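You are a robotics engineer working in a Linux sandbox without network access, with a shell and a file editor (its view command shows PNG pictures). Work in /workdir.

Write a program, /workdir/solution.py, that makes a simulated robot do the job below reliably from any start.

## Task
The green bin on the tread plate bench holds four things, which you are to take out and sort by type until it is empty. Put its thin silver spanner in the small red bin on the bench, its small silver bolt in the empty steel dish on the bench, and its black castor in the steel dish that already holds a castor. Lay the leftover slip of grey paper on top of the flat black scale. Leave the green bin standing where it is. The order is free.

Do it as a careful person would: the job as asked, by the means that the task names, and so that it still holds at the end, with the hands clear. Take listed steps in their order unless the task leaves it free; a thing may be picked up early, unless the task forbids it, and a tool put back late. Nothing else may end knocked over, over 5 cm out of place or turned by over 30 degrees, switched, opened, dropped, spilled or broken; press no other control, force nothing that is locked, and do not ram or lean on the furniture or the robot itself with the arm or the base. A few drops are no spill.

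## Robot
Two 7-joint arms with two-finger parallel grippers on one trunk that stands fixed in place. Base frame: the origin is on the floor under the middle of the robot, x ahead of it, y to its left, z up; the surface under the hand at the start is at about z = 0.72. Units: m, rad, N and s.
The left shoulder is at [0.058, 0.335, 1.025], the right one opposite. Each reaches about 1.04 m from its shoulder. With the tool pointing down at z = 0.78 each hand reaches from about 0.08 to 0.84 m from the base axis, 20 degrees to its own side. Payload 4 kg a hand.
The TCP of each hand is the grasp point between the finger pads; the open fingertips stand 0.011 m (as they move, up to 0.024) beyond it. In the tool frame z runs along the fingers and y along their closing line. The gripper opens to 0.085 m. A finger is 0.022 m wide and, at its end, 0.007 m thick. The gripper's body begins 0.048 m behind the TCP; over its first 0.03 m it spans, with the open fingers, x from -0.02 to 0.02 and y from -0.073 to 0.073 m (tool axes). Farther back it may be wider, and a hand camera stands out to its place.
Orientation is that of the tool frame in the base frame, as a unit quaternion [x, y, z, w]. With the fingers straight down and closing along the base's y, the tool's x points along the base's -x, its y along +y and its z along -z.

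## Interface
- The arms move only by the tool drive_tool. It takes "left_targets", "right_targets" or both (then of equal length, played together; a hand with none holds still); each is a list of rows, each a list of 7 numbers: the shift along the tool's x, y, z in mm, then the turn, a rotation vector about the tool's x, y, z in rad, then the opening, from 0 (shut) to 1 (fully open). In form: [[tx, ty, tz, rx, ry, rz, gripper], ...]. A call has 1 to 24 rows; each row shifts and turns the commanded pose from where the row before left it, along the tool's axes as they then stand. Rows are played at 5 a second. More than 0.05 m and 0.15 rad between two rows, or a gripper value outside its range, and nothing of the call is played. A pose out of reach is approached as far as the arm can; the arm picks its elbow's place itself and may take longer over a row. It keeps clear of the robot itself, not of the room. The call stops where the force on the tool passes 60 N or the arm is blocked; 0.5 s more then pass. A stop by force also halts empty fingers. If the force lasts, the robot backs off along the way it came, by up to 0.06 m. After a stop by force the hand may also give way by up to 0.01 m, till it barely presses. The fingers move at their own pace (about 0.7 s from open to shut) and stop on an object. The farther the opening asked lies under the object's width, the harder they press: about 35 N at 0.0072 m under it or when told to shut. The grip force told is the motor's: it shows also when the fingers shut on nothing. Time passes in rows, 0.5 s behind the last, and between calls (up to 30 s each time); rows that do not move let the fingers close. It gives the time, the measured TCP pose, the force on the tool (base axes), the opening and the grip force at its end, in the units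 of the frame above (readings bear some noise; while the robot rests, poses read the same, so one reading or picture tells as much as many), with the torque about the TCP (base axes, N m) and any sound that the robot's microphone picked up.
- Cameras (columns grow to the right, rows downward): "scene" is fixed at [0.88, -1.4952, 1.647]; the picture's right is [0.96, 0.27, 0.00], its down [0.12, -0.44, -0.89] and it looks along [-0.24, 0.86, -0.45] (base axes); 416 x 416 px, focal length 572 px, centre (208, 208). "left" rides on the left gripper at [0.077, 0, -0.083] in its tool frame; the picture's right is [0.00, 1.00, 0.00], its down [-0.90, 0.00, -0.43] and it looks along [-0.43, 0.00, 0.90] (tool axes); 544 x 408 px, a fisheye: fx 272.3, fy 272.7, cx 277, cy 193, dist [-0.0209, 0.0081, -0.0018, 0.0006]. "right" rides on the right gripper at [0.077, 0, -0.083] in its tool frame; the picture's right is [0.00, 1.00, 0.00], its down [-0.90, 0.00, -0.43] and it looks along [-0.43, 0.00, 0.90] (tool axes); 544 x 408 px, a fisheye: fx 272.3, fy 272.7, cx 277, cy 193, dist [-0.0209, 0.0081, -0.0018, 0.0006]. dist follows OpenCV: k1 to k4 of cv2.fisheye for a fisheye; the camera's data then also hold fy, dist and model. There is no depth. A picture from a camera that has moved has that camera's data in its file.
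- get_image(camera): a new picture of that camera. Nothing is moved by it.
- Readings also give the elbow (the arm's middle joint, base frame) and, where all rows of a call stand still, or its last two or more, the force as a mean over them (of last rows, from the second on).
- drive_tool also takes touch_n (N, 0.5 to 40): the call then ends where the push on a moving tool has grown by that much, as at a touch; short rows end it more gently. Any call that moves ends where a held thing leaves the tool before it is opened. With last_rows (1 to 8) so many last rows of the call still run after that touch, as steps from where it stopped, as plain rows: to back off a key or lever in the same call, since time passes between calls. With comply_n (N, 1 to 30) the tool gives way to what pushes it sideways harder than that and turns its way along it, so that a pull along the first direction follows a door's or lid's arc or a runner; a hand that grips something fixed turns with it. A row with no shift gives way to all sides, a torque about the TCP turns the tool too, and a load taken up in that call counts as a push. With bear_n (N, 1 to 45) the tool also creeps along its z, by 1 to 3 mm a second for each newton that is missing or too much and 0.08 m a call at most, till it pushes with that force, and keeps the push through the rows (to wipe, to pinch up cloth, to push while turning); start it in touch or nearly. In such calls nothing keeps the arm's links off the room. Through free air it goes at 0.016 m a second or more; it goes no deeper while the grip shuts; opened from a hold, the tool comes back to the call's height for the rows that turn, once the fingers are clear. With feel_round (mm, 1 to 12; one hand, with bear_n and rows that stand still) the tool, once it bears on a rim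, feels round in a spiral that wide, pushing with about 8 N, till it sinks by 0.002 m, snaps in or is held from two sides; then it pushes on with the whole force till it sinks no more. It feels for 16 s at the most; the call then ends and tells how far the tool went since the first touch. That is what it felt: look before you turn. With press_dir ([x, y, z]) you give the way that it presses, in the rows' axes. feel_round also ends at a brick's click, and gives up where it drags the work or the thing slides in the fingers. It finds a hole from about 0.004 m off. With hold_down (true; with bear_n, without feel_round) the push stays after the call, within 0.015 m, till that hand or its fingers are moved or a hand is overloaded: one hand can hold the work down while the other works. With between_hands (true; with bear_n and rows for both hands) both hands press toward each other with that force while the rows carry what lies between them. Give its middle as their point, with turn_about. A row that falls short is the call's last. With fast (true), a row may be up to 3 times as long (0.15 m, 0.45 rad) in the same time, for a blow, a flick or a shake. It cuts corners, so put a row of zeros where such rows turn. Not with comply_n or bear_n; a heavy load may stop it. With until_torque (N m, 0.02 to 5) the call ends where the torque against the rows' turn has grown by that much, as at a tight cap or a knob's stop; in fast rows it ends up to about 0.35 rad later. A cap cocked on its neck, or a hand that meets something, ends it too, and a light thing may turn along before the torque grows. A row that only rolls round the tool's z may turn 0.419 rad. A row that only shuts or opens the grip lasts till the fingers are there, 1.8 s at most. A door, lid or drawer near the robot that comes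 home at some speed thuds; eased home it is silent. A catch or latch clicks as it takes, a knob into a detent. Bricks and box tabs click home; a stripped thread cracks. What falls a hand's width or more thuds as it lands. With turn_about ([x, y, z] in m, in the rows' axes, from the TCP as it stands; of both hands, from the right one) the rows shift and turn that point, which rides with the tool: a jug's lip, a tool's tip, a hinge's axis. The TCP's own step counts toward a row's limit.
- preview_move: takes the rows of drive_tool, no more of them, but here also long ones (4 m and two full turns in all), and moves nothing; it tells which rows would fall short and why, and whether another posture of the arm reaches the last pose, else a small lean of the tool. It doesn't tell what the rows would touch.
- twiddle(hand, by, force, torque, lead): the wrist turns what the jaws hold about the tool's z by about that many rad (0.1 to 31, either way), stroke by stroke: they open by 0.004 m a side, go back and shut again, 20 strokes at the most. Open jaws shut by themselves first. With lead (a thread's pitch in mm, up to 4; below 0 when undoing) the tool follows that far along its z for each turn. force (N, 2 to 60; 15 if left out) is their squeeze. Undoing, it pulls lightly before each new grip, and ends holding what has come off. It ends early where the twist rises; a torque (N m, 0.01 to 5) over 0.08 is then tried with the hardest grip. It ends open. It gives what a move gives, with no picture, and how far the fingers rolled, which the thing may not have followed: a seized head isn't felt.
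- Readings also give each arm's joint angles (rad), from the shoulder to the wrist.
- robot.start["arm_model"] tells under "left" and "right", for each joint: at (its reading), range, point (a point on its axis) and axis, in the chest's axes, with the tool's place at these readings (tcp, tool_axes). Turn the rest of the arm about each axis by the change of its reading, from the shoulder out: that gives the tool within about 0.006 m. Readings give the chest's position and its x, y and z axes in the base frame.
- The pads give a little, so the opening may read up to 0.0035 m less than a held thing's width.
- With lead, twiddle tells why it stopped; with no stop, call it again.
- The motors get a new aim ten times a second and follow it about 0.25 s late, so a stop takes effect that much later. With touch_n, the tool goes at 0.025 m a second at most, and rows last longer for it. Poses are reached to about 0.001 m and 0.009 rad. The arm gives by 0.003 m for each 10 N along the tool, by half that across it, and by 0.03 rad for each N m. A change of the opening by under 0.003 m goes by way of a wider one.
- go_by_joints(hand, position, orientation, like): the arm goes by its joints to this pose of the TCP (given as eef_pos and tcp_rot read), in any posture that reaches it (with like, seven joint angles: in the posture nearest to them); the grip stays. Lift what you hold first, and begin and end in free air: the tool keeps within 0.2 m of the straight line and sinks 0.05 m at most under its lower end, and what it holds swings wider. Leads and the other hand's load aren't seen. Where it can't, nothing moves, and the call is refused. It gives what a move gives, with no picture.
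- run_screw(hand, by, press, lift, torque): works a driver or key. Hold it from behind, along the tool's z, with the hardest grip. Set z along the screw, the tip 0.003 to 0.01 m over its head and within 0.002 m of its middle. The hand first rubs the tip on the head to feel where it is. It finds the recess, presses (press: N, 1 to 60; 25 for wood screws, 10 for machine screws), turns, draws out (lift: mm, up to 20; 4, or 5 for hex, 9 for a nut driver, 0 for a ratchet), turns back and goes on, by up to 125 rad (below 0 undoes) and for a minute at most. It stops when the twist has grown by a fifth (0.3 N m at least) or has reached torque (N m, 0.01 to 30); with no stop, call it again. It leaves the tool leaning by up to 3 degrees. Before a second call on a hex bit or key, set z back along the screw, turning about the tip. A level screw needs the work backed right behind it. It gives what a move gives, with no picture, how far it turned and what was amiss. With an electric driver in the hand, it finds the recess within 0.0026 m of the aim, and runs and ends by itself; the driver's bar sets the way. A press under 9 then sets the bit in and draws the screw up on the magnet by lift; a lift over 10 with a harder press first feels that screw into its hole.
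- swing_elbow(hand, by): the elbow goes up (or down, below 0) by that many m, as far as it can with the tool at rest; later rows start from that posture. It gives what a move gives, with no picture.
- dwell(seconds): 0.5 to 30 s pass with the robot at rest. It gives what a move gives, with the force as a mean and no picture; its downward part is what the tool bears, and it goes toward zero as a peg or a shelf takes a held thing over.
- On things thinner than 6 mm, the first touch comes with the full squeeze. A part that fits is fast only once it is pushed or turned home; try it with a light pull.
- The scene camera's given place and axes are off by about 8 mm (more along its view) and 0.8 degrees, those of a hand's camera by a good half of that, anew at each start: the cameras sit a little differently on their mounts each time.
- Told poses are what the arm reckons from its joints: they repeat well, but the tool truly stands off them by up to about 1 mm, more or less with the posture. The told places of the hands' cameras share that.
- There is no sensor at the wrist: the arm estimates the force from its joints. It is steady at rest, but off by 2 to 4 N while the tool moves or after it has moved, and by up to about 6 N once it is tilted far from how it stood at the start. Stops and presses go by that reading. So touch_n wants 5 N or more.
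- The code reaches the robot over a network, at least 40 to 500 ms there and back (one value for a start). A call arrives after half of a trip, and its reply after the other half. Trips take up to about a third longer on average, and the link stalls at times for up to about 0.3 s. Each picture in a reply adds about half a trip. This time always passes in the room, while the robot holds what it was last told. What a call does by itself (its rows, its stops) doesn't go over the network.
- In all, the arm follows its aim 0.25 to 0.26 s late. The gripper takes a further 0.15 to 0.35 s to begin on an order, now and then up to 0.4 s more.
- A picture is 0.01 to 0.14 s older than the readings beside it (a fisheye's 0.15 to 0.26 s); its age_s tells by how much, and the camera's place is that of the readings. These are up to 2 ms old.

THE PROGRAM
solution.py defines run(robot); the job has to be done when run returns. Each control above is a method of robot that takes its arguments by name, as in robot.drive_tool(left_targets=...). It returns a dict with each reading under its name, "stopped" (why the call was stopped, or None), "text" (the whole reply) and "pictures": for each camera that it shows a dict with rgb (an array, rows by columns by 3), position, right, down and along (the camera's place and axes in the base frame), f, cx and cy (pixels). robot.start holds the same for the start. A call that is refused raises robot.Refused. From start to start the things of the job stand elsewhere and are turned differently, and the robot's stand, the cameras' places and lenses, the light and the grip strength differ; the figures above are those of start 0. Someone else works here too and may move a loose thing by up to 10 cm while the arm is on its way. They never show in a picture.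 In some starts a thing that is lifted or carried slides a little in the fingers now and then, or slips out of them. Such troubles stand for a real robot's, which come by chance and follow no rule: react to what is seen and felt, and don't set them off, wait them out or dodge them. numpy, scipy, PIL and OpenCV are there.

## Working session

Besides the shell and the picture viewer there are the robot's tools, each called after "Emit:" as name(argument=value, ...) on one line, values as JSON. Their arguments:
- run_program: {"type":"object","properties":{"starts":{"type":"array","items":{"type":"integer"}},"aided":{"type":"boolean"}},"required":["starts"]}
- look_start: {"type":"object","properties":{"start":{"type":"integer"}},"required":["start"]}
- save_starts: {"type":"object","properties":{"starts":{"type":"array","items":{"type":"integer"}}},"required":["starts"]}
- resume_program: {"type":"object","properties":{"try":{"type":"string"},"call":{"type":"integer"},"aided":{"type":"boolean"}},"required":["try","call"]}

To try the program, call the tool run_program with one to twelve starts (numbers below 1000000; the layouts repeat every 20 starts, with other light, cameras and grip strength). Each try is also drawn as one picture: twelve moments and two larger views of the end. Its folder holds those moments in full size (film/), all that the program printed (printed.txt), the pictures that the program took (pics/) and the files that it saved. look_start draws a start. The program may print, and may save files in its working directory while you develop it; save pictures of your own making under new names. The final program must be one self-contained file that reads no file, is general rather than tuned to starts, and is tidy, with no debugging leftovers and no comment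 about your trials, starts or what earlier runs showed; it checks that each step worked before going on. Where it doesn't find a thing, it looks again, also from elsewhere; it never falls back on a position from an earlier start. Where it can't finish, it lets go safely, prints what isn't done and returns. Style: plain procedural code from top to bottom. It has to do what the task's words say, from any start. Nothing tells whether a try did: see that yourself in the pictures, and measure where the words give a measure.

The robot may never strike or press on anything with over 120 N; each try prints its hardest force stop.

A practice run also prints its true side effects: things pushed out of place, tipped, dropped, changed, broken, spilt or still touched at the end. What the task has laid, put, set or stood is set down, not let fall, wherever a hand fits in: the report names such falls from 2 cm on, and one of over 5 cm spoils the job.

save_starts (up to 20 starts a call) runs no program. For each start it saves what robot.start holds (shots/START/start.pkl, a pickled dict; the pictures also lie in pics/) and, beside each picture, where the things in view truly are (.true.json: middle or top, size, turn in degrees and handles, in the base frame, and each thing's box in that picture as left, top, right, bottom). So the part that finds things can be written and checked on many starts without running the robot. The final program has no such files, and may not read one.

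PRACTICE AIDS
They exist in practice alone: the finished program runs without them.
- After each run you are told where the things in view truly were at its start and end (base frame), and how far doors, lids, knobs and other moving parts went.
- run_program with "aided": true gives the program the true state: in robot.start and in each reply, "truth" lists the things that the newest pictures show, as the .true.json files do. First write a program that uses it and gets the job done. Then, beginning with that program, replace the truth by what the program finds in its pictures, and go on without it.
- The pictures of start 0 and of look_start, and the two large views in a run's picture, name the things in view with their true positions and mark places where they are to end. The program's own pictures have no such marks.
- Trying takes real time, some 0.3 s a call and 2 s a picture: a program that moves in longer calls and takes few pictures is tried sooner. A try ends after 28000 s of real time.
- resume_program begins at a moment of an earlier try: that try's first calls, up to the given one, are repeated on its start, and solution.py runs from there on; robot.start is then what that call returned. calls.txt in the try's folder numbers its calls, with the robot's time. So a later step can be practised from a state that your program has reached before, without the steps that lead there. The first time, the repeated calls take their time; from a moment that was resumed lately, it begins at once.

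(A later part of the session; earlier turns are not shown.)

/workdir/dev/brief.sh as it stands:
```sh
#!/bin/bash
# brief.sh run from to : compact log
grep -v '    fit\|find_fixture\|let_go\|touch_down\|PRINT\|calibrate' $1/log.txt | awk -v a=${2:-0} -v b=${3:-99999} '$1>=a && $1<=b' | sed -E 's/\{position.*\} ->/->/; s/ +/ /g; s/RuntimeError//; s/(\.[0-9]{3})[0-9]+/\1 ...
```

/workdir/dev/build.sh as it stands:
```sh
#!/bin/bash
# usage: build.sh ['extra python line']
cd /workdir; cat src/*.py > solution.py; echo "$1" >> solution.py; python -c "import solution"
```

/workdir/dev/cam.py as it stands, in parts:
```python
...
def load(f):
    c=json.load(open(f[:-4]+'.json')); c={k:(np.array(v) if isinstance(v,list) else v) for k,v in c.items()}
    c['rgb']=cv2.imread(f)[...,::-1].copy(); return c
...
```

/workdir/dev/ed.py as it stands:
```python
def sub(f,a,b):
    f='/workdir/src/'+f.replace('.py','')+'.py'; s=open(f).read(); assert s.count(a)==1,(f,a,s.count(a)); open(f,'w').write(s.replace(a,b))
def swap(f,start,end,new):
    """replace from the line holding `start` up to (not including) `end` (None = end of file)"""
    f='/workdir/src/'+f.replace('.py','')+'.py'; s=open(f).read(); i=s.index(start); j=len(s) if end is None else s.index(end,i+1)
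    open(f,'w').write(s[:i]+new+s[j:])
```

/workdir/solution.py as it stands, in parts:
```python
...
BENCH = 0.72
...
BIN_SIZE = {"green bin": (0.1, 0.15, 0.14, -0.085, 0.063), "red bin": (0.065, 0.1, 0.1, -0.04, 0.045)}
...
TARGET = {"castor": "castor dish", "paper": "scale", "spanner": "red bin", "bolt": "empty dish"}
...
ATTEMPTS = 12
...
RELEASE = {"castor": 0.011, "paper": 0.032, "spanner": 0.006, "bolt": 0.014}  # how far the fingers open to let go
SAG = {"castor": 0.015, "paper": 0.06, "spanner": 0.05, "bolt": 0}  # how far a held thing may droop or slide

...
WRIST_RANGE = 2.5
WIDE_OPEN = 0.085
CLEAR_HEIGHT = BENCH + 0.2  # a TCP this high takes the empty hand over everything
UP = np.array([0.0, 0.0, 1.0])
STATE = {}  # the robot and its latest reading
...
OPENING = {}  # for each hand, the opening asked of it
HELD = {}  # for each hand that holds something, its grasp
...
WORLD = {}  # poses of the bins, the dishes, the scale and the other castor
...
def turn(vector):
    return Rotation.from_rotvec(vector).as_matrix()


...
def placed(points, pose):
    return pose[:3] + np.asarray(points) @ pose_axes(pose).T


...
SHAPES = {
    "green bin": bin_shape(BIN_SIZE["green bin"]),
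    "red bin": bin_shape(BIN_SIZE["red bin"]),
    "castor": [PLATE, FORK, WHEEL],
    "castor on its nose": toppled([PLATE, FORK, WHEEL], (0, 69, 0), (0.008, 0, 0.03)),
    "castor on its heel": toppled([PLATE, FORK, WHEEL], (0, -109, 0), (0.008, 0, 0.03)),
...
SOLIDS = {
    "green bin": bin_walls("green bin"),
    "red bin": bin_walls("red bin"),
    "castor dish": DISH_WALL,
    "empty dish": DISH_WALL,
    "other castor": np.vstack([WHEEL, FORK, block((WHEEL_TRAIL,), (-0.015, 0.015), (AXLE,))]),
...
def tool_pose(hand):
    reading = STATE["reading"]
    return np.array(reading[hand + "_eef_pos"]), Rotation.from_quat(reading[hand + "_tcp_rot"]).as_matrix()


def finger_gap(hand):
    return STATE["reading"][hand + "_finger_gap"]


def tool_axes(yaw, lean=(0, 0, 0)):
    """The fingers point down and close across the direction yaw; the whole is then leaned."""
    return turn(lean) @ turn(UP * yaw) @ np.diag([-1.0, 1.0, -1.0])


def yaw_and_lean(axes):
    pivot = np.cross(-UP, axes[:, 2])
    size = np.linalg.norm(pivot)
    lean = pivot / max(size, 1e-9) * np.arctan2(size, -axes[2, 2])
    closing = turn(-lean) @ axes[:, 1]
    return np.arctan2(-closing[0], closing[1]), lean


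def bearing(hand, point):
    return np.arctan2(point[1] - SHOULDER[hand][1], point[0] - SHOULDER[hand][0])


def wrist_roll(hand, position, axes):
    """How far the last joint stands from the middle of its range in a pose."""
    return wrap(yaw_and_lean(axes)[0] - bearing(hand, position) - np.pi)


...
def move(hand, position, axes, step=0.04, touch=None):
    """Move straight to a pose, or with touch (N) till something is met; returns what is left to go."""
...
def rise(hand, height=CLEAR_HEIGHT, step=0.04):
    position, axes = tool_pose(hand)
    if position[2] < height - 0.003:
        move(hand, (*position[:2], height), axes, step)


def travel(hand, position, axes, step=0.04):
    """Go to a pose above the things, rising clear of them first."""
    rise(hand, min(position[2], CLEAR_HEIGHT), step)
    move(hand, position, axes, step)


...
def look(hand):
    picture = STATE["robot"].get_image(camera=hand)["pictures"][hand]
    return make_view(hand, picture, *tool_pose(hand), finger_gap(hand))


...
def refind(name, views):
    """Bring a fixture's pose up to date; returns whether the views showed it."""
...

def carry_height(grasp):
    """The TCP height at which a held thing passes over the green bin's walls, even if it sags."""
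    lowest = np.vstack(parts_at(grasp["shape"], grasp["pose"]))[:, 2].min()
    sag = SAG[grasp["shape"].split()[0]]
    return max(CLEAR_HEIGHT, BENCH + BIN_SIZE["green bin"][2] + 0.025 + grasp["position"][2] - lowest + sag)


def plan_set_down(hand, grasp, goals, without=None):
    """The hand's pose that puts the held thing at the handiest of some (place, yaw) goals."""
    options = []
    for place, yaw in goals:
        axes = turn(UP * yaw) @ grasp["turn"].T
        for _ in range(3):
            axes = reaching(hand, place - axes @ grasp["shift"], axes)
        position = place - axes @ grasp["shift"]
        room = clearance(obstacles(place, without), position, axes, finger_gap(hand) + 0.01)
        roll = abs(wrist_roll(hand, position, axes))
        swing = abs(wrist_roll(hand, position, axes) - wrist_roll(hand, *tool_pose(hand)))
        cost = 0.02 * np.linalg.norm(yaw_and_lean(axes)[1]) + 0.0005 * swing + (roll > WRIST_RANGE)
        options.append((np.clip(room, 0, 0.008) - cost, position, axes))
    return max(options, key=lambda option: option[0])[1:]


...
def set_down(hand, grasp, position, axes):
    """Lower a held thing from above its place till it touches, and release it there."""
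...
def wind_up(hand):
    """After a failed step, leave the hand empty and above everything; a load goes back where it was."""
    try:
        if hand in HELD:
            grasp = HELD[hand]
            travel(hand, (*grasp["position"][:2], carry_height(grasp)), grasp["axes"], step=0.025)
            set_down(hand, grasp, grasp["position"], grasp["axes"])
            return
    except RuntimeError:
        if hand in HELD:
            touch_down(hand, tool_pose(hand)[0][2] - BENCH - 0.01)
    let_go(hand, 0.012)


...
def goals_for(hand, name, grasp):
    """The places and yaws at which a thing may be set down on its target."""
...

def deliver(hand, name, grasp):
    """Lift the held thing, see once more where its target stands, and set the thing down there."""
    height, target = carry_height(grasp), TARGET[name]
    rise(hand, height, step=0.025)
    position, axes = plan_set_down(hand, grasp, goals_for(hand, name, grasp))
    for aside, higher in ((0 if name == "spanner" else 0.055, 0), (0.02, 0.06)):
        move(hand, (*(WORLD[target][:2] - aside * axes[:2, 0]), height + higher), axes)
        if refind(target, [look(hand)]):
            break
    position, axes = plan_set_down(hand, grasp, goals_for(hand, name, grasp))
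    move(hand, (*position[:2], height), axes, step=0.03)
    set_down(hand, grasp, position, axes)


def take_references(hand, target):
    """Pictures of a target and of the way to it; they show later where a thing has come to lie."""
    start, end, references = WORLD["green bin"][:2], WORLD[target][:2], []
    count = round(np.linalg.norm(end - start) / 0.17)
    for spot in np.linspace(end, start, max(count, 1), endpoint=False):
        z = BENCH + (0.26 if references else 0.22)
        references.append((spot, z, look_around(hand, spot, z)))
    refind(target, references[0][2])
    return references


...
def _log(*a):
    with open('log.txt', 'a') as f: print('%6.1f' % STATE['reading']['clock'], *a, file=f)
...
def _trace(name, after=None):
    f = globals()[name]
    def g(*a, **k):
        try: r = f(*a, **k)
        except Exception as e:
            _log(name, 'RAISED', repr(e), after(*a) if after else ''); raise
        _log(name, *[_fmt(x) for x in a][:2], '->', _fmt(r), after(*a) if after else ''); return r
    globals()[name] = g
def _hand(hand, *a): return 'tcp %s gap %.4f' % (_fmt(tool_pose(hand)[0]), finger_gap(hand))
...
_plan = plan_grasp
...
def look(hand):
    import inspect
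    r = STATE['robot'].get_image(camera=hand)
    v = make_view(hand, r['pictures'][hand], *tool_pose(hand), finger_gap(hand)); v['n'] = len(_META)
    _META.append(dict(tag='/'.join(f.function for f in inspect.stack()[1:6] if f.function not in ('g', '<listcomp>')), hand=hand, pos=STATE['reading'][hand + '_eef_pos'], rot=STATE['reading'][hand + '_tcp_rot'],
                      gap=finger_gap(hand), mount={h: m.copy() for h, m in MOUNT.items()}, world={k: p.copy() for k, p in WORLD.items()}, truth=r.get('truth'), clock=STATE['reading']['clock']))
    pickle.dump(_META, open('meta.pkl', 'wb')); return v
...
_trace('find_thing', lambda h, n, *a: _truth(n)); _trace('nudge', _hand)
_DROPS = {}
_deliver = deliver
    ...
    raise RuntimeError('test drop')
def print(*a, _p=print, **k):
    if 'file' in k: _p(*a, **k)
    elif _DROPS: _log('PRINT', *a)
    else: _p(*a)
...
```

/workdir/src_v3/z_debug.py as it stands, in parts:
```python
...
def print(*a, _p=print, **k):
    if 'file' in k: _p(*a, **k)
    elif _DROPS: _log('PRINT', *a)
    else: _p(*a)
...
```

Emit:
run_program(starts=[60,79,72,74], aided=true)

```text
start 60: the program ran to its end; ended at 1140 s after 498 calls; force stops 0; side effects: spanner on the floor; picture: runs/022_start60/film.png
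truly, at the start (base frame, m): bare castor middle [0.476, 0.101, 0.726], turned -89.0 degrees; steel parts dish middle [0.75, 0.37, 0.741], turned -90.0 degrees; spanner middle [0.55, 0.075, 0.728], turned -90.0 degrees; small red spares bin middle [0.519, -0.36, 0.77], turned 93.0 degrees; castor bolt middle [0.485, 0.024, 0.728], turned -90.0 degrees; steel parts dish middle [0.514, -0.119, 0.741], turned 92.0 degrees; paper scrap middle [0.505, 0.19, 0.724], its own corners [[0.513, 0.26, 0.724], [0.439, 0.166, 0.724], [0.498, 0.119, 0.724], [0.572, 0.214, 0.724]], 100% lying open; kitchen scale middle [0.487, 0.492, 0.729], turned -84.0 degrees; large green spares bin middle [0.505, 0.12, 0.79], turned 0.0 degrees; bare castor wheel middle [0.476, 0.087, 0.765], turned to -0.5 degrees (shut 0.0, open 360.0); kitchen scale tare button middle [0.407, 0.429, 0.739], slid to -0.0 (shut 0.0, open 0.002); bare castor fork middle [0.476, 0.096, 0.746], turned to -1.3 degrees (shut 0.0, open 360.0); far brake castor wheel middle [0.747, 0.356, 0.775], turned to 0.1 degrees (shut 0.0, open 360.0); frontmost empty polythene bag of the heap middle [0.758, -0.057, 0.777]; bagged castor middle [0.71, 0.005, 0.745], turned -5.0 degrees; full polythene bag middle [0.714, -0.011, 0.74]
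truly, at the end (base frame, m): bare castor middle [0.72, 0.373, 0.736], turned -94.0 degrees; steel parts dish middle [0.75, 0.37, 0.741], turned -90.0 degrees; spanner middle [0.175, -0.151, 0.004], turned -179.0 degrees; small red spares bin middle [0.519, -0.36, 0.77], turned 93.0 degrees; castor bolt middle [0.504, -0.119, 0.738], turned 95.0 degrees; steel parts dish middle [0.514, -0.119, 0.741], turned 92.0 degrees; paper scrap middle [0.485, 0.492, 0.747], its own corners [[0.529, 0.534, 0.738], [0.434, 0.525, 0.738], [0.442, 0.451, 0.738], [0.535, 0.459, 0.738]], 84% lying open; kitchen scale middle [0.487, 0.492, 0.729], turned -84.0 degrees; kitchen scale tare button middle [0.407, 0.429, 0.739], slid to -0.0 (shut 0.0, open 0.002); bare castor wheel middle [0.719, 0.359, 0.775], turned to -5.2 degrees (shut 0.0, open 360.0); bagged castor middle [0.7, -0.372, 0.745], turned 90.0 degrees; large green spares bin middle [0.505, 0.12, 0.79], turned 0.0 degrees; near brake castor middle [0.667, -0.617, 0.745], turned 30.0 degrees; full polythene bag middle [0.713, -0.368, 0.74]; castor fork middle [0.719, -0.367, 0.74], turned to -1.5 degrees (shut 0.0, open 360.0); near brake castor fork middle [0.681, -0.631, 0.741], turned to -12.6 degrees (shut 0.0, open 360.0)
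truly, parts that move: bare castor wheel turns from 0 (shut) to 360 (open) degrees: -0.5 at the start, -5.2 to -0.5 on the way, -5.2 at the end; kitchen scale tare button slides from 0 (shut) to 2 (open) mm: -0 at the start, -0 to -0 on the way, -0 at the end; bare castor fork turns from 0 (shut) to 360 (open) degrees: -1.3 at the start, -1.4 to 0.6 on the way, 0.6 at the end; far brake castor wheel turns from 0 (shut) to 360 (open) degrees: 0.1 at the start, 0.1 to 0.1 on the way, 0.1 at the end; castor fork turns from 0 (shut) to 360 (open) degrees: -1.5 at the start, -2.6 to -1.2 on the way, -1.5 at the end; near brake castor fork turns from 0 (shut) to 360 (open) degrees: -12.6 at the start, -12.6 to -12.6 on the way, -12.6 at the end; far brake castor pedal turns from 0 (shut) to 24 (open) degrees: -0 at the start, -0 to -0 on the way, -0 at the end; far brake castor fork turns from 0 (shut) to 360 (open) degrees: -12.6 at the start, -12.8 to -12.2 on the way, -12.2 at the end

start 79: the program ran to its end; ended at 1024 s after 394 calls; force stops 0; side effects: none; picture: runs/022_start79/film.png
truly, at the start (base frame, m): bare castor middle [0.426, 0.101, 0.726], turned -89.0 degrees; steel parts dish middle [0.7, 0.37, 0.741], turned -90.0 degrees; spanner middle [0.5, 0.075, 0.728], turned -90.0 degrees; small red spares bin middle [0.452, -0.373, 0.77], turned -101.0 degrees; castor bolt middle [0.435, 0.024, 0.728], turned -90.0 degrees; steel parts dish middle [0.484, -0.159, 0.741], turned -33.0 degrees; paper scrap middle [0.455, 0.19, 0.724], its own corners [[0.463, 0.26, 0.724], [0.389, 0.166, 0.724], [0.448, 0.12, 0.724], [0.522, 0.214, 0.724]], 100% lying open; kitchen scale middle [0.485, 0.446, 0.729], turned 102.0 degrees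; bare castor wheel middle [0.426, 0.087, 0.765], turned to -0.5 degrees (shut 0.0, open 360.0); bare castor fork middle [0.426, 0.096, 0.746], turned to -1.3 degrees (shut 0.0, open 360.0); large green spares bin middle [0.455, 0.12, 0.79], turned 0.0 degrees; far brake castor wheel middle [0.697, 0.356, 0.775], turned to 0.1 degrees (shut 0.0, open 360.0); kitchen scale tare button middle [0.558, 0.517, 0.739], slid to -0.0 (shut 0.0, open 0.002)
truly, at the end (base frame, m): bare castor middle [0.67, 0.372, 0.736], turned -90.0 degrees; steel parts dish middle [0.7, 0.37, 0.741], turned -90.0 degrees; spanner middle [0.45, -0.371, 0.728], turned 169.0 degrees; small red spares bin middle [0.452, -0.373, 0.77], turned -100.0 degrees; castor bolt middle [0.47, -0.209, 0.738], turned -150.0 degrees; steel parts dish middle [0.484, -0.16, 0.741], turned -35.0 degrees; paper scrap middle [0.492, 0.45, 0.745], its own corners [[0.556, 0.43, 0.74], [0.448, 0.407, 0.744], [0.436, 0.462, 0.763], [0.537, 0.5, 0.751]], 85% lying open; kitchen scale middle [0.485, 0.446, 0.729], turned 102.0 degrees; kitchen scale tare button middle [0.558, 0.517, 0.739], slid to -0.0 (shut 0.0, open 0.002); bare castor wheel middle [0.669, 0.358, 0.775], turned to -1.8 degrees (shut 0.0, open 360.0); bagged castor middle [0.65, -0.372, 0.745], turned 90.0 degrees; bare castor fork middle [0.67, 0.367, 0.756], turned to -3.7 degrees (shut 0.0, open 360.0); full polythene bag middle [0.663, -0.368, 0.74]; near brake castor middle [0.617, -0.617, 0.745], turned 30.0 degrees; castor fork middle [0.669, -0.367, 0.74], turned to -1.5 degrees (shut 0.0, open 360.0); near brake castor fork middle [0.631, -0.631, 0.741], turned to -12.6 degrees (shut 0.0, open 360.0)
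truly, parts that move: bare castor wheel turns from 0 (shut) to 360 (open) degrees: -0.5 at the start, -2.6 to -0.5 on the way, -1.8 at the end; bare castor fork turns from 0 (shut) to 360 (open) degrees: -1.3 at the start, -3.7 to -1.3 on the way, -3.7 at the end; far brake castor wheel turns from 0 (shut) to 360 (open) degrees: 0.1 at the start, 0.1 to 0.1 on the way, 0.1 at the end; kitchen scale tare button slides from 0 (shut) to 2 (open) mm: -0 at the start, -0 to -0 on the way, -0 at the end; far brake castor fork turns from 0 (shut) to 360 (open) degrees: -12.6 at the start, -12.6 to -11.1 on the way, -11.6 at the end; far brake castor pedal turns from 0 (shut) to 24 (open) degrees: -0 at the start, -0 to -0 on the way, -0 at the end; castor fork turns from 0 (shut) to 360 (open) degrees: -1.5 at the start, -2.6 to -1.2 on the way, -1.5 at the end; near brake castor fork turns from 0 (shut) to 360 (open) degrees: -12.6 at the start, -12.6 to -12.6 on the way, -12.6 at the end

start 72: the program ran to its end; ended at 2442 s after 1040 calls; force stops 0; side effects: spanner on the floor; packing slip on the floor; spanner was dropped, not set down; picture: runs/022_start72/film.png
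truly, at the start (base frame, m): bare castor middle [0.526, 0.001, 0.726], turned -89.0 degrees; steel parts dish middle [0.8, 0.27, 0.741], turned -90.0 degrees; spanner middle [0.6, -0.025, 0.728], turned -90.0 degrees; small red spares bin middle [0.566, -0.413, 0.77], turned -103.0 degrees; steel parts dish middle [0.496, -0.233, 0.741], turned -175.0 degrees; paper scrap middle [0.555, 0.09, 0.724], its own corners [[0.563, 0.16, 0.724], [0.489, 0.066, 0.724], [0.548, 0.019, 0.724], [0.622, 0.114, 0.724]], 100% lying open; kitchen scale middle [0.549, 0.332, 0.729], turned 28.0 degrees; bare castor wheel middle [0.526, -0.013, 0.765], turned to -0.5 degrees (shut 0.0, open 360.0); bare castor fork middle [0.526, -0.004, 0.746], turned to -1.3 degrees (shut 0.0, open 360.0); large green spares bin middle [0.555, 0.02, 0.79], turned 0.0 degrees
truly, at the end (base frame, m): steel parts dish middle [0.8, 0.27, 0.741], turned -90.0 degrees; spanner middle [0.317, -0.317, 0.004], turned -50.0 degrees; small red spares bin middle [0.566, -0.417, 0.77], turned -101.0 degrees; castor bolt middle [0.511, -0.259, 0.738], turned -8.0 degrees; steel parts dish middle [0.5, -0.217, 0.741], turned -179.0 degrees; paper scrap middle [0.304, 0.313, 0.006], its own corners [[0.261, 0.261, 0.004], [0.271, 0.363, 0.023], [0.346, 0.356, 0.022], [0.335, 0.258, 0.0]], 91% lying open; kitchen scale middle [0.549, 0.332, 0.729], turned 28.0 degrees; kitchen scale tare button middle [0.638, 0.282, 0.739], slid to -0.0 (shut 0.0, open 0.002); bagged castor middle [0.75, -0.472, 0.745], turned 90.0 degrees
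truly, parts that move: bare castor wheel turns from 0 (shut) to 360 (open) degrees: -0.5 at the start, -1.6 to -0.5 on the way, -1.6 at the end; bare castor fork turns from 0 (shut) to 360 (open) degrees: -1.3 at the start, -2.2 to -0.1 on the way, -0.1 at the end; kitchen scale tare button slides from 0 (shut) to 2 (open) mm: -0 at the start, -0 to -0 on the way, -0 at the end; far brake castor wheel turns from 0 (shut) to 360 (open) degrees: 0.1 at the start, -1.6 to 0.2 on the way, -1.6 at the end; far brake castor fork turns from 0 (shut) to 360 (open) degrees: -12.6 at the start, -12.7 to -10.2 on the way, -10.2 at the end; far brake castor pedal turns from 0 (shut) to 24 (open) degrees: -0 at the start, -0 to -0 on the way, -0 at the end; castor wheel turns from 0 (shut) to 360 (open) degrees: -0.1 at the start, -0.4 to -0 on the way, -0.1 at the end; castor wheel turns from 0 (shut) to 360 (open) degrees: -0.4 at the start, -0.4 to -0.4 on the way, -0.4 at the end

start 74: the program ran to its end; ended at 2637 s after 1009 calls; force stops 0; side effects: spanner on the floor; picture: runs/022_start74/film.png
truly, at the start (base frame, m): bare castor middle [0.476, 0.051, 0.726], turned -89.0 degrees; steel parts dish middle [0.75, 0.32, 0.741], turned -90.0 degrees; spanner middle [0.55, 0.025, 0.728], turned -90.0 degrees; small red spares bin middle [0.504, -0.383, 0.77], turned 115.0 degrees; steel parts dish middle [0.474, -0.183, 0.741], turned 175.0 degrees; paper scrap middle [0.505, 0.14, 0.724], its own corners [[0.513, 0.21, 0.724], [0.439, 0.116, 0.724], [0.498, 0.069, 0.724], [0.572, 0.164, 0.724]], 100% lying open; kitchen scale middle [0.521, 0.428, 0.729], turned 58.0 degrees; large green spares bin middle [0.505, 0.07, 0.79], turned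 0.0 degrees; kitchen scale tare button middle [0.623, 0.428, 0.739], slid to -0.0 (shut 0.0, open 0.002); bare castor wheel middle [0.476, 0.037, 0.765], turned to -0.5 degrees (shut 0.0, open 360.0); bare castor fork middle [0.476, 0.046, 0.746], turned to -1.3 degrees (shut 0.0, open 360.0); far brake castor wheel middle [0.747, 0.306, 0.775], turned to 0.1 degrees (shut 0.0, open 360.0); far brake castor fork middle [0.749, 0.315, 0.756], turned to -12.6 degrees (shut 0.0, open 360.0); far brake castor pedal middle [0.743, 0.286, 0.746], turned to -0.0 degrees (shut 0.0, open 24.0); far brake castor middle [0.75, 0.32, 0.736], turned -90.0 degrees
truly, at the end (base frame, m): bare castor middle [0.72, 0.32, 0.736], turned -90.0 degrees; steel parts dish middle [0.75, 0.32, 0.741], turned -90.0 degrees; spanner middle [0.257, -0.172, 0.004], turned -57.0 degrees; small red spares bin middle [0.505, -0.386, 0.77], turned 115.0 degrees; castor bolt middle [0.514, -0.207, 0.738], turned -128.0 degrees; steel parts dish middle [0.474, -0.183, 0.741], turned 176.0 degrees; paper scrap middle [0.514, 0.433, 0.744], its own corners [[0.45, 0.432, 0.751], [0.54, 0.377, 0.738], [0.571, 0.439, 0.748], [0.492, 0.487, 0.744]], 83% lying open; kitchen scale middle [0.521, 0.428, 0.729], turned 58.0 degrees; kitchen scale tare button middle [0.623, 0.428, 0.739], slid to -0.0 (shut 0.0, open 0.002); bagged castor middle [0.7, -0.422, 0.745], turned 90.0 degrees; bare castor wheel middle [0.719, 0.306, 0.775], turned to -0.5 degrees (shut 0.0, open 360.0); full polythene bag middle [0.713, -0.418, 0.74]; castor fork middle [0.719, -0.417, 0.74], turned to -1.5 degrees (shut 0.0, open 360.0); castor wheel middle [0.695, -0.318, 0.736], turned to -0.8 degrees (shut 0.0, open 360.0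); bare castor fork middle [0.72, 0.315, 0.756], turned to -2.3 degrees (shut 0.0, open 360.0); castor fork middle [0.714, -0.31, 0.74], turned to -3.1 degrees (shut 0.0, open 360.0)
truly, parts that move: kitchen scale tare button slides from 0 (shut) to 2 (open) mm: -0 at the start, -0 to -0 on the way, -0 at the end; bare castor wheel turns from 0 (shut) to 360 (open) degrees: -0.5 at the start, -0.5 to -0.3 on the way, -0.5 at the end; bare castor fork turns from 0 (shut) to 360 (open) degrees: -1.3 at the start, -2.3 to -1.3 on the way, -2.3 at the end; far brake castor wheel turns from 0 (shut) to 360 (open) degrees: 0.1 at the start, 0.1 to 0.2 on the way, 0.2 at the end; far brake castor fork turns from 0 (shut) to 360 (open) degrees: -12.6 at the start, -12.6 to -12.5 on the way, -12.5 at the end; far brake castor pedal turns from 0 (shut) to 24 (open) degrees: -0 at the start, -0 to -0 on the way, -0 at the end; castor fork turns from 0 (shut) to 360 (open) degrees: -1.5 at the start, -1.5 to -1.5 on the way, -1.5 at the end; castor wheel turns from 0 (shut) to 360 (open) degrees: -0.4 at the start, -0.4 to -0.4 on the way, -0.4 at the end
```

```bash
cd /workdir; for s in 60 79 72 74; do echo == $s; dev/brief.sh runs/022_start$s | grep "spanner" | grep "DROPPED\|find_thing\|RAISED\|deliver" | sed -E 's/find_thing spanner -> //; s/, spanner[a-z ]*, / /' | cut -c1-125 | head -16; done
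```

```text
== 60
 418.9 (0.722 [0.549 0.076 0.724 4.704]) TRUE [0.55, 0.075, 0.728] yaw -90.0 tilt 1
 450.7 DROPPED spanner tcp [ 0.473 -0.304 0.957] gap 0.028
 464.7 (0.592 [ 0.435 -0.222 0.72 3.316]) TRUE [0.435, -0.221, 0.723] yaw -172.0 tilt 179
 504.6 (0.655 [ 0.428 -0.205 0.72 2.880]) TRUE [0.427, -0.204, 0.723] yaw 165.0 tilt 179
 533.6 DROPPED spanner tcp [ 0.503 -0.070 0.955] gap 0.028
 612.4 (0.25, None, None) TRUE [0.175, -0.151, 0.004] yaw -179.0 tilt 1
 694.4 (0.25, None, None) TRUE [0.175, -0.151, 0.004] yaw -179.0 tilt 1
 776.4 (0.25, None, None) TRUE [0.175, -0.151, 0.004] yaw -179.0 tilt 1
 968.8 (0.25, None, None) TRUE [0.175, -0.151, 0.004] yaw -179.0 tilt 1
1049.9 (0.25, None, None) TRUE [0.175, -0.151, 0.004] yaw -179.0 tilt 1
1132.9 (0.25, None, None) TRUE [0.175, -0.151, 0.004] yaw -179.0 tilt 1
== 79
 494.8 (0.686 [0.499 0.076 0.724 4.703]) TRUE [0.5, 0.075, 0.728] yaw -90.0 tilt 1
 529.1 DROPPED spanner tcp [ 0.416 -0.246 0.956] gap 0.028
 544.8 (0.456 [ 0.405 -0.229 0.749 3.827 0.313 0. ]) TRUE [0.404, -0.23, 0.752] yaw -142.0 tilt 20
 569.4 DROPPED spanner tcp [ 0.456 -0.013 0.957] gap 0.028
 585.9 (0.605 [ 0.459 0.018 0.764 4.385 -0.408 0. ]) TRUE [0.462, 0.023, 0.767] yaw -109.0 tilt 27
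 610.8 DROPPED spanner tcp [ 0.417 -0.246 0.981] gap 0.028
 626.4 (0.693 [ 0.407 -0.250 0.72 2.615]) TRUE [0.41, -0.251, 0.724] yaw 150.0 tilt 179
 659.5 DROPPED spanner tcp [ 0.428 -0.200 0.956] gap 0.028
 675.5 (0.635 [ 0.359 -0.161 0.72 4.125]) TRUE [0.359, -0.161, 0.723] yaw -124.0 tilt 1
 703.2 (0.638 [ 0.36 -0.162 0.72 4.125]) TRUE [0.359, -0.161, 0.723] yaw -124.0 tilt 1
 730.2 (0.633 [ 0.359 -0.162 0.72 4.127]) TRUE [0.359, -0.161, 0.723] yaw -124.0 tilt 1
 757.7 (0.630 [ 0.359 -0.162 0.72 4.127]) TRUE [0.359, -0.161, 0.723] yaw -124.0 tilt 1
 799.8 (0.689 [0.457 0.076 0.724 4.548]) TRUE [0.458, 0.075, 0.728] yaw -99.0 tilt 1
 827.3 DROPPED spanner tcp [ 0.415 -0.245 0.957] gap 0.028
 862.2 (0.542 [ 0.393 -0.250 0.740 3.487 0.330 0. ]) TRUE [0.391, -0.249, 0.744] yaw -161.0 tilt 159
 901.4 deliver spanner -> None tcp [ 0.469 -0.376 0.920] gap 0.018
== 72
 853.3 (0.718 [ 0.599 -0.022 0.724 4.706]) TRUE [0.6, -0.025, 0.728] yaw -90.0 tilt 1
 882.4 DROPPED spanner tcp [ 0.535 -0.250 0.956] gap 0.028
 896.4 (0.616 [ 0.545 -0.212 0.756 3.829 0.238 0. ]) TRUE [0.543, -0.214, 0.759] yaw -141.0 tilt 15
 918.9 DROPPED spanner tcp [ 0.517 -0.375 0.972] gap 0.029
 947.9 (0.590 [ 0.544 -0.312 0.72 0.118]) TRUE [0.539, -0.314, 0.724] yaw -173.0 tilt 1
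 982.3 (0.602 [ 0.580 -0.310 0.72 3.213]) TRUE [0.579, -0.311, 0.724] yaw -176.0 tilt 1
1035.2 (0.607 [ 0.578 -0.303 0.72 3.309]) TRUE [0.576, -0.305, 0.724] yaw -171.0 tilt 1
1063.7 (0.578 [ 0.577 -0.303 0.72 3.316]) TRUE [0.576, -0.305, 0.724] yaw -171.0 tilt 1
1093.3 (0.558 [ 0.578 -0.303 0.72 3.316]) TRUE [0.576, -0.305, 0.724] yaw -171.0 tilt 1
1122.3 (0.571 [ 0.580 -0.304 0.72 0.189]) TRUE [0.576, -0.305, 0.724] yaw -171.0 tilt 1
1157.5 (0.590 [ 0.612 -0.288 0.72 3.321]) TRUE [0.61, -0.29, 0.724] yaw -170.0 tilt 1
1190.2 DROPPED spanner tcp [ 0.539 -0.226 0.956] gap 0.028
1204.6 (0.503 [ 0.545 -0.202 0.754 3.093 0.273 0. ]) TRUE [0.543, -0.201, 0.758] yaw 176.0 tilt 166
1230.1 DROPPED spanner tcp [ 0.532 -0.277 0.970] gap 0.029
1243.9 (0.521 [ 0.542 -0.224 0.749 3.510 0.281 0. ]) TRUE [0.539, -0.226, 0.756] yaw -159.0 tilt 166
1273.0 DROPPED spanner tcp [ 0.512 -0.404 0.979] gap 0.028
== 74
 556.1 (0.705 [0.549 0.026 0.724 4.695]) TRUE [0.55, 0.025, 0.728] yaw -90.0 tilt 1
 588.8 DROPPED spanner tcp [ 0.468 -0.319 0.956] gap 0.028
 622.7 (0.612 [ 0.516 -0.268 0.72 3.410]) TRUE [0.515, -0.267, 0.724] yaw -165.0 tilt 179
 659.7 (0.634 [ 0.554 -0.255 0.72 0.321]) TRUE [0.551, -0.253, 0.724] yaw -165.0 tilt 179
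 698.3 (0.563 [ 0.583 -0.241 0.72 3.438]) TRUE [0.588, -0.238, 0.724] yaw -165.0 tilt 179
 728.0 DROPPED spanner tcp [ 0.469 -0.321 0.956] gap 0.028
 813.5 (0.403 [ 0.675 -0.214 0.766 2.824 -0.430 0. ]) TRUE [0.257, -0.172, 0.004] yaw -57.0 tilt 1
 916.7 (0.413 [ 0.638 -0.209 0.761 4.440 -0.631 0. ]) TRUE [0.257, -0.172, 0.004] yaw -57.0 tilt 1
1019.1 (0.377 [ 0.725 -0.244 0.72 6.260]) TRUE [0.257, -0.172, 0.004] yaw -57.0 tilt 1
1123.4 (0.312 [ 0.684 -0.238 0.72 3.092]) TRUE [0.257, -0.172, 0.004] yaw -57.0 tilt 1
1237.0 (0.388 [ 0.632 -0.190 0.793 5.224 0.889 0. ]) TRUE [0.257, -0.172, 0.004] yaw -57.0 tilt 1
1343.0 (0.361 [ 0.650 -0.278 0.828 3.392 -0.886 0. ]) TRUE [0.257, -0.172, 0.004] yaw -57.0 tilt 1
1447.8 (0.350 [ 0.627 -0.182 0.804 5.173 0.886 0. ]) TRUE [0.257, -0.172, 0.004] yaw -57.0 tilt 1
1553.1 (0.323 [ 0.651 -0.167 0.72 1.538]) TRUE [0.257, -0.172, 0.004] yaw -57.0 tilt 1
1630.0 (0.562 [ 0.627 -0.238 0.761 0.860 1.355 0. ]) TRUE [0.257, -0.172, 0.004] yaw -57.0 tilt 1
1730.9 (0.409 [ 0.644 -0.211 0.72 4.564]) TRUE [0.257, -0.172, 0.004] yaw -57.0 tilt 1
```

```bash
cd /workdir; for r in runs/0{09,10,13,21}_*; do awk -v r=$r '/ take .*->/{t=$1; p=$0} /slipped out/ && /deliver/{sub(/.*tcp/,"",p); s=$0; sub(/.*tcp/,"",s); print r, "dt=" $1-t, "from", p, "at", s}' $r/log.txt; done; grep -c . /dev/null; for s in 72; do dev/brief.sh runs/022_start$s | grep "paper" | grep -v locate | cut -c1-140 | head -5; done; for s in 60 79 72 74; do grep "DROPPED" runs/022_start$s/log.txt | grep -v spanner | cut -c1-80; done
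```

```text
runs/010_start21 dt=6.3 from  [0.5694 0.0242 0.7483] gap 0.0136 at  [ 0.5555 -0.3843  0.9184] gap 0.0000
runs/013_start31 dt=2.2 from  [0.5701 0.0219 0.7482] gap 0.0136 at  [0.5701 0.0221 0.9019] gap 0.0000
runs/013_start31 dt=13.1 from  [0.5715 0.021  0.7481] gap 0.0136 at  [ 0.5196 -0.3451  0.7692] gap 0.0000
runs/013_start36 dt=2 from  [ 0.5197 -0.0266  0.7481] gap 0.0136 at  [ 0.5209 -0.0268  0.8903] gap 0.0000
runs/013_start38 dt=3.3 from  [0.5209 0.025  0.7485] gap 0.0135 at  [0.5206 0.0247 0.9168] gap 0.0000
runs/013_start39 dt=2.2 from  [0.4718 0.0739 0.7479] gap 0.0135 at  [0.4722 0.0743 0.9011] gap 0.0000
runs/021_start704 dt=2.1 from  [0.5202 0.0259 0.7481] gap 0.0136 at  [0.5202 0.0253 0.888 ] gap 0.0000
runs/021_start704 dt=2.1 from  [0.5196 0.0253 0.7481] gap 0.0136 at  [0.5206 0.025  0.8886] gap 0.0000
runs/021_start709 dt=2.6 from  [0.5212 0.0254 0.7482] gap 0.0137 at  [0.5209 0.0244 0.9475] gap 0.0000
0
 282.5 find_thing paper -> (0.827, paper, [0.555 0.089 0.724 0.905]) TRUE [0.555, 0.09, 0.724] yaw None tilt None
 282.5 plan_grasp paper {[0.536 0.065 0.748] o0.018 [142. 0. -0.]}
 307.6 DROPPED paper tcp [0.508 0.257 0.968] gap 0.016
 368.1 find_thing paper -> (0.274, paper, [ 0.568 -0.036 0.724 1.583]) TRUE [0.304, 0.313, 0.006] yaw None tilt None
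 368.1 plan_grasp paper {[ 0.567 -0.006 0.750] o0.018 [-179. 0. -20.]}
 300.2 DROPPED paper tcp [0.4841 0.3706 0.9687] gap 0.0163
 833.5 DROPPED bolt tcp [ 0.5111 -0.1444  0.9204] gap 0.0265
 341.8 DROPPED paper tcp [0.4534 0.3048 0.9686] gap 0.0163
1002.8 DROPPED bolt tcp [ 0.4312 -0.1607  0.919 ] gap 0.0208
 307.6 DROPPED paper tcp [0.508  0.2575 0.9681] gap 0.0163
1913.2 DROPPED bolt tcp [ 0.507  -0.2435  0.9201] gap 0.0248
 329.3 DROPPED paper tcp [0.4878 0.1678 0.9656] gap 0.0163
2153.8 DROPPED bolt tcp [ 0.481  -0.1064  0.918 ] gap 0.0269
2257.3 DROPPED bolt tcp [ 0.4733 -0.237   0.9207] gap 0.0352
```

```bash
cd /workdir; python - <<'E'
import json,glob
for s in range(20):
    f=glob.glob(f'shots/{s}/pics/*scene*.true.json')[0]
    t=json.load(open(f)); t=t if isinstance(t,list) else t.get('things',t)
    g=[x for x in t if 'green' in x['name']][0]['centre']
    out=[]
    for x in t:
        c=x.get('centre')
        if 'red' in x['name'] or ('dish' in x['name'] and c[1]<0) or x['name']=='kitchen scale':
            out.append('%s (%.3f,%.3f,%s)'%(x['name'].split()[1],c[0]-g[0],c[1]-g[1],x.get('yaw')))
    print(s,g[:2],*out)
E
```

```text
0 [0.505, 0.12] red (0.014,-0.480,93.0) parts (0.009,-0.239,92.0) scale (-0.018,0.372,-84.0)
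1 [0.555, 0.07] red (0.026,-0.479,-31.0) parts (0.029,-0.257,-78.0) scale (-0.004,0.360,-161.0)
2 [0.555, 0.12] red (0.025,-0.525,28.0) parts (0.054,-0.302,93.0) scale (-0.020,0.294,64.0)
3 [0.505, 0.07] red (-0.019,-0.495,123.0) parts (0.015,-0.240,-90.0) scale (-0.021,0.309,-95.0)
4 [0.505, 0.07] red (-0.001,-0.483,-100.0) parts (0.015,-0.240,-90.0) scale (-0.001,0.332,118.0)
5 [0.505, 0.07] red (0.006,-0.485,93.0) parts (0.015,-0.240,-90.0) scale (0.005,0.391,94.0)
6 [0.555, 0.12] red (0.026,-0.505,-5.0) parts (-0.056,-0.261,7.0) scale (-0.024,0.332,-136.0)
7 [0.555, 0.02] red (-0.049,-0.475,-11.0) parts (0.015,-0.240,-90.0) scale (-0.025,0.339,162.0)
8 [0.505, 0.12] red (0.008,-0.447,-135.0) parts (0.015,-0.240,-90.0) scale (-0.024,0.317,145.0)
9 [0.505, 0.07] red (-0.027,-0.495,-130.0) parts (0.032,-0.273,175.0) scale (-0.009,0.290,-13.0)
10 [0.505, 0.02] red (-0.014,-0.512,-15.0) parts (0.015,-0.240,-90.0) scale (-0.030,0.350,161.0)
11 [0.555, 0.07] red (-0.030,-0.414,-86.0) parts (0.015,-0.240,-90.0) scale (0.021,0.363,178.0)
12 [0.555, 0.02] red (0.011,-0.433,-103.0) parts (-0.059,-0.253,-175.0) scale (-0.006,0.312,28.0)
13 [0.505, 0.12] red (0.007,-0.474,-167.0) parts (-0.043,-0.242,3.0) scale (0.024,0.379,106.0)
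14 [0.505, 0.07] red (-0.001,-0.453,115.0) parts (-0.031,-0.253,175.0) scale (0.016,0.358,58.0)
15 [0.555, 0.12] red (0.004,-0.461,109.0) parts (-0.012,-0.247,5.0) scale (0.033,0.370,102.0)
16 [0.505, 0.02] red (-0.011,-0.441,-4.0) parts (0.015,-0.240,-90.0) scale (-0.018,0.318,79.0)
17 [0.455, 0.07] red (-0.001,-0.476,-68.0) parts (0.015,-0.240,-90.0) scale (0.048,0.350,-173.0)
18 [0.505, 0.07] red (0.008,-0.449,175.0) parts (-0.024,-0.241,177.0) scale (-0.001,0.314,129.0)
19 [0.455, 0.12] red (-0.003,-0.493,-101.0) parts (0.029,-0.279,-33.0) scale (0.030,0.326,102.0)
```

```bash
cd /workdir; python - <<'E'
import pickle,glob,numpy as np
for r in sorted(glob.glob('runs/01[0238]_*')+glob.glob('runs/022_*')):
    try: M=pickle.load(open(r+'/meta.pkl','rb'))
    except Exception as e: continue
    out=[]
    for m in M:
        if 'deliver' in m['tag'] and m['truth']:
            for t in m['truth']:
                if t['name'] in('spanner','castor bolt','bare castor') and abs(t['centre'][2]-m['pos'][2])<0.08:
                    out.append('%s dz=%.3f tilt=%s'%(t['name'].split()[-1],t['centre'][2]-m['pos'][2],t.get('tilt')))
    print(r[5:],'; '.join(out))
E
```

```text
010_start21 castor dz=-0.046 tilt=11; bolt dz=-0.020 tilt=11
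010_start22 castor dz=-0.045 tilt=13; spanner dz=-0.021 tilt=1; bolt dz=-0.020 tilt=8
010_start23 castor dz=-0.048 tilt=2; spanner dz=-0.020 tilt=1; bolt dz=-0.021 tilt=8
010_start26 castor dz=-0.045 tilt=10; spanner dz=-0.021 tilt=0; bolt dz=-0.020 tilt=8
010_start29 castor dz=-0.047 tilt=2; spanner dz=-0.021 tilt=0; bolt dz=-0.021 tilt=8
010_start37 castor dz=-0.051 tilt=2; spanner dz=-0.020 tilt=1; bolt dz=-0.020 tilt=7
012_start21 castor dz=-0.060 tilt=10; castor dz=-0.060 tilt=11; castor dz=-0.061 tilt=11; castor dz=-0.060 tilt=11; castor dz=-0.059 tilt=10; castor dz=-0.060 tilt=11; castor dz=-0.063 tilt=13; castor dz=-0.063 tilt=13; castor dz=-0.073 tilt=25; spanner dz=-0.012 tilt=3; spanner dz=-0.012 tilt=3; bolt dz=-0.020 tilt=8; bolt dz=-0.020 tilt=36; bolt dz=-0.020 tilt=36; bolt dz=-0.020 tilt=36; bolt dz=-0.022 tilt=35; bolt dz=-0.022 tilt=35; bolt dz=-0.023 tilt=35; bolt dz=-0.025 tilt=35; bolt dz=-0.026 tilt=36
012_start43 castor dz=-0.059 tilt=5; castor dz=-0.064 tilt=8; castor dz=-0.047 tilt=5; spanner dz=-0.014 tilt=2; bolt dz=-0.021 tilt=15; bolt dz=-0.020 tilt=33; bolt dz=-0.020 tilt=33; bolt dz=-0.020 tilt=33; bolt dz=-0.020 tilt=33; bolt dz=-0.019 tilt=32; bolt dz=-0.020 tilt=32; bolt dz=-0.023 tilt=32; bolt dz=-0.022 tilt=31
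013_start20 castor dz=-0.043 tilt=2; spanner dz=-0.021 tilt=1; bolt dz=-0.020 tilt=7
013_start27 castor dz=-0.043 tilt=10; spanner dz=-0.021 tilt=1; bolt dz=-0.021 tilt=8
013_start28 castor dz=-0.043 tilt=2; spanner dz=-0.021 tilt=1; bolt dz=-0.020 tilt=8
013_start30 castor dz=-0.049 tilt=3; spanner dz=-0.021 tilt=0; bolt dz=-0.020 tilt=8
013_start31 castor dz=-0.052 tilt=12; spanner dz=-0.022 tilt=1; bolt dz=-0.020 tilt=32
013_start32 castor dz=-0.042 tilt=10; spanner dz=-0.020 tilt=1; bolt dz=-0.021 tilt=8
013_start33 castor dz=-0.042 tilt=1; spanner dz=-0.021 tilt=1; bolt dz=-0.021 tilt=8
013_start34 castor dz=-0.042 tilt=1; spanner dz=-0.020 tilt=0; bolt dz=-0.020 tilt=7
013_start35 castor dz=-0.041 tilt=11; spanner dz=-0.020 tilt=1; bolt dz=-0.019 tilt=8
013_start36 castor dz=-0.043 tilt=0; spanner dz=-0.020 tilt=1; bolt dz=-0.020 tilt=12
013_start38 castor dz=-0.055 tilt=4; spanner dz=-0.021 tilt=0; bolt dz=-0.021 tilt=32
013_start39 castor dz=-0.042 tilt=1; spanner dz=-0.021 tilt=0; bolt dz=-0.021 tilt=8
018_start40 castor dz=0.009 tilt=93; spanner dz=-0.042 tilt=125; spanner dz=-0.039 tilt=140
018_start47 castor dz=-0.001 tilt=94; spanner dz=-0.012 tilt=7
018_start52 spanner dz=-0.021 tilt=179
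018_start59 castor dz=-0.043 tilt=0; spanner dz=-0.057 tilt=50; spanner dz=-0.023 tilt=1; spanner dz=-0.024 tilt=2; spanner dz=-0.022 tilt=1; spanner dz=-0.022 tilt=1; spanner dz=-0.023 tilt=1; spanner dz=-0.023 tilt=1; spanner dz=-0.023 tilt=2; spanner dz=-0.023 tilt=1
022_start60 castor dz=-0.048 tilt=4
022_start72 castor dz=-0.041 tilt=10
022_start74 castor dz=-0.042 tilt=1
022_start79 castor dz=-0.044 tilt=2; spanner dz=-0.000 tilt=171
```

```bash
cd /workdir; python - <<'E'
import sys; sys.path.insert(0,'dev')
from ed import *
sub('a_head','"spanner": 0.05, "bolt": 0}','"spanner": 0.012, "bolt": 0.005}')
swap('g_grasp','def carry_height(grasp):','def plan_set_down','''def carry(hand, grasp, goal, last_axes):
    """Lift a held thing and bring it over a goal; returns the height that it is carried at.

    Should it slip, it does least harm if it is low and not swinging round. So it is kept unturned
    where the wrist allows that, and it goes over the green bin's walls only where they are in its way.
    """
    position, axes = tool_pose(hand)
    steady = abs(wrist_roll(hand, position, axes) + bearing(hand, position) - bearing(hand, goal)) < WRIST_RANGE
    corners = (grasp["shift"] + np.vstack(SHAPES[grasp["shape"]]) @ grasp["turn"].T) @ axes.T
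    swept = cv2.convexHull(np.float32(np.vstack([corners[:, :2] + end[:2] for end in (position, goal)])))
    tops = [z for x, y, z in placed(SOLIDS["green bin"], WORLD["green bin"])
            if not steady or cv2.pointPolygonTest(swept, (x, y), True) > -0.02]
    lowest = corners[:, 2].min() - SAG[grasp["shape"].split()[0]]
    height = max([BENCH + BIN_SIZE["red bin"][2], *tops]) + 0.022 - lowest
    rise(hand, height, step=0.025)
    move(hand, (*goal[:2], height), axes if steady else last_axes)
    return height


''')
sub('g_grasp','travel(hand, (*grasp["position"][:2], carry_height(grasp)), grasp["axes"], step=0.025)','travel(hand, (*grasp["position"][:2], CLEAR_HEIGHT + 0.05), grasp["axes"], step=0.025)')
swap('h_job','def deliver(hand, name, grasp):','def take_references','''def deliver(hand, name, grasp):
    """Carry the held thing to its target, see once more where that stands, and set the thing down there."""
    target = TARGET[name]
    position, axes = plan_set_down(hand, grasp, goals_for(hand, name, grasp))
    height = carry(hand, grasp, WORLD[target], axes)
    # The castor and the paper hide much of the target unless they are held aside.
    for aside, higher in ((0.055 if name in ("castor", "paper") else 0, 0), (0.02, 0.06)):
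        move(hand, (*(WORLD[target][:2] - aside * axes[:2, 0]), height + higher), axes)
        if refind(target, [look(hand)]):
            break
    position, axes = plan_set_down(hand, grasp, goals_for(hand, name, grasp))
    move(hand, (*position[:2], height), axes, step=0.03)
    set_down(hand, grasp, position, axes)


''')
swap('z_debug','_DROPS = {}','def print(','''_trace('carry', _hand)
_DROPS = {}
_deliver = deliver
_drive2 = drive
def drive(hand, rows, **k):
    if 'drop in' not in STATE: return _drive2(hand, rows, **k)
    for i, r in enumerate(rows):
        if np.hypot(*(tool_pose(hand)[1] @ r[:3])[:2]) > 3 or abs(r[5]) > 0.02 or 'touch_n' in k: STATE['drop in'] -= 1
        if STATE['drop in'] < 0:
            del STATE['drop in'], HELD[hand]
            rows = rows[:i + 4]
            OPENING[hand] = min(finger_gap(hand) + 0.012, WIDE_OPEN)
            for r in rows[i:]: r[6] = OPENING[hand] / WIDE_OPEN
            _drive2(hand, rows, **k); _log('DROPPED', STATE['dropping'], _hand(hand))
            raise RuntimeError('test drop')
    return _drive2(hand, rows, **k)
def deliver(hand, name, grasp):
    if _DROPS.get(name, 0) <= 0: return _deliver(hand, name, grasp)
    _DROPS[name] -= 1
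    rng = np.random.default_rng(int(STATE['reading']['clock'] * 1000))
    first = STATE.setdefault('first ' + name, tool_pose(hand))
    if np.linalg.norm(first[0] - tool_pose(hand)[0]) > 1e-6:
        rise(hand, 0.97, step=0.025); move(hand, (*first[0][:2], 0.97), first[1])
        axes = turn(UP * (yaw_and_lean(first[1])[0])) @ tool_axes(0) @ grasp['turn'] @ grasp['turn'].T
        move(hand, (*first[0][:2], 0.86), first[1])
    STATE['drop in'] = rng.integers(1, {'spanner': 15, 'bolt': 7}.get(name, 12)); STATE['dropping'] = name
    try: _deliver(hand, name, grasp)
    finally: STATE.pop('drop in', None)
''')
E
cat > dev/only_spanner.txt <<'E'
_DROPS.update(spanner=7); ATTEMPTS = 18; TARGET = {k: TARGET[k] for k in TARGET}
E
dev/build.sh "_DROPS.update(spanner=7, bolt=3); ATTEMPTS = 16"
python - <<'E'
import sys; sys.path.insert(0,'/workdir')
import solution as S, numpy as np, time
S.WORLD['green bin']=np.array([.505,.07,.72,0,0,0]); 
calls=[]
S.rise=lambda *a,**k:None; S.move=lambda h,p,ax,**k:calls.append((p,np.degrees(S.yaw_and_lean(ax)[0])))
for hand,shape,pose,goal in (('right','spanner',[.55,.025,.724,4.71,0,0],[.48,-.42,.72]),('right','spanner',[.505,.05,.724,0.2,0,0],[.48,-.42,.72]),('right','bolt',[.485,-.026,.724,1.57,0,0],[.52,-.17,.72]),('left','castor',[.476,.051,.724,4.71,0,0],[.75,.32,.72]),('left','paper',[.505,.14,.724,.9,0,0],[.5,.4,.72])):
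    S.STATE['reading']={'clock':0}
    g=S._plan(hand,shape,np.array(pose))
    S.tool_pose=lambda h:(g['position'],g['axes']); S.finger_gap=lambda h:0
    t=time.time(); print(shape,S.carry(hand,g,np.array(goal),S.tool_axes(1)),calls[-1],time.time()-t)
E
rm -f log.txt
```

```text
spanner 0.876995293151012 ((np.float64(0.48), np.float64(-0.42), np.float64(0.876995293151012)), np.float64(-90.13687849338227)) 0.006910800933837891
spanner 0.916995293151012 ((np.float64(0.48), np.float64(-0.42), np.float64(0.916995293151012)), np.float64(-168.54084409738354)) 0.006917238235473633
bolt 0.8690412504238401 ((np.float64(0.52), np.float64(-0.17), np.float64(0.8690412504238401)), np.float64(-90.04562616446076)) 0.004446268081665039
castor 0.9475905935658798 ((np.float64(0.75), np.float64(0.32), np.float64(0.9475905935658798)), np.float64(89.86312150661773)) 0.005105257034301758
paper 0.9663308571865908 ((np.float64(0.5), np.float64(0.4), np.float64(0.9663308571865908)), np.float64(141.56620156177408)) 0.008497953414916992
```

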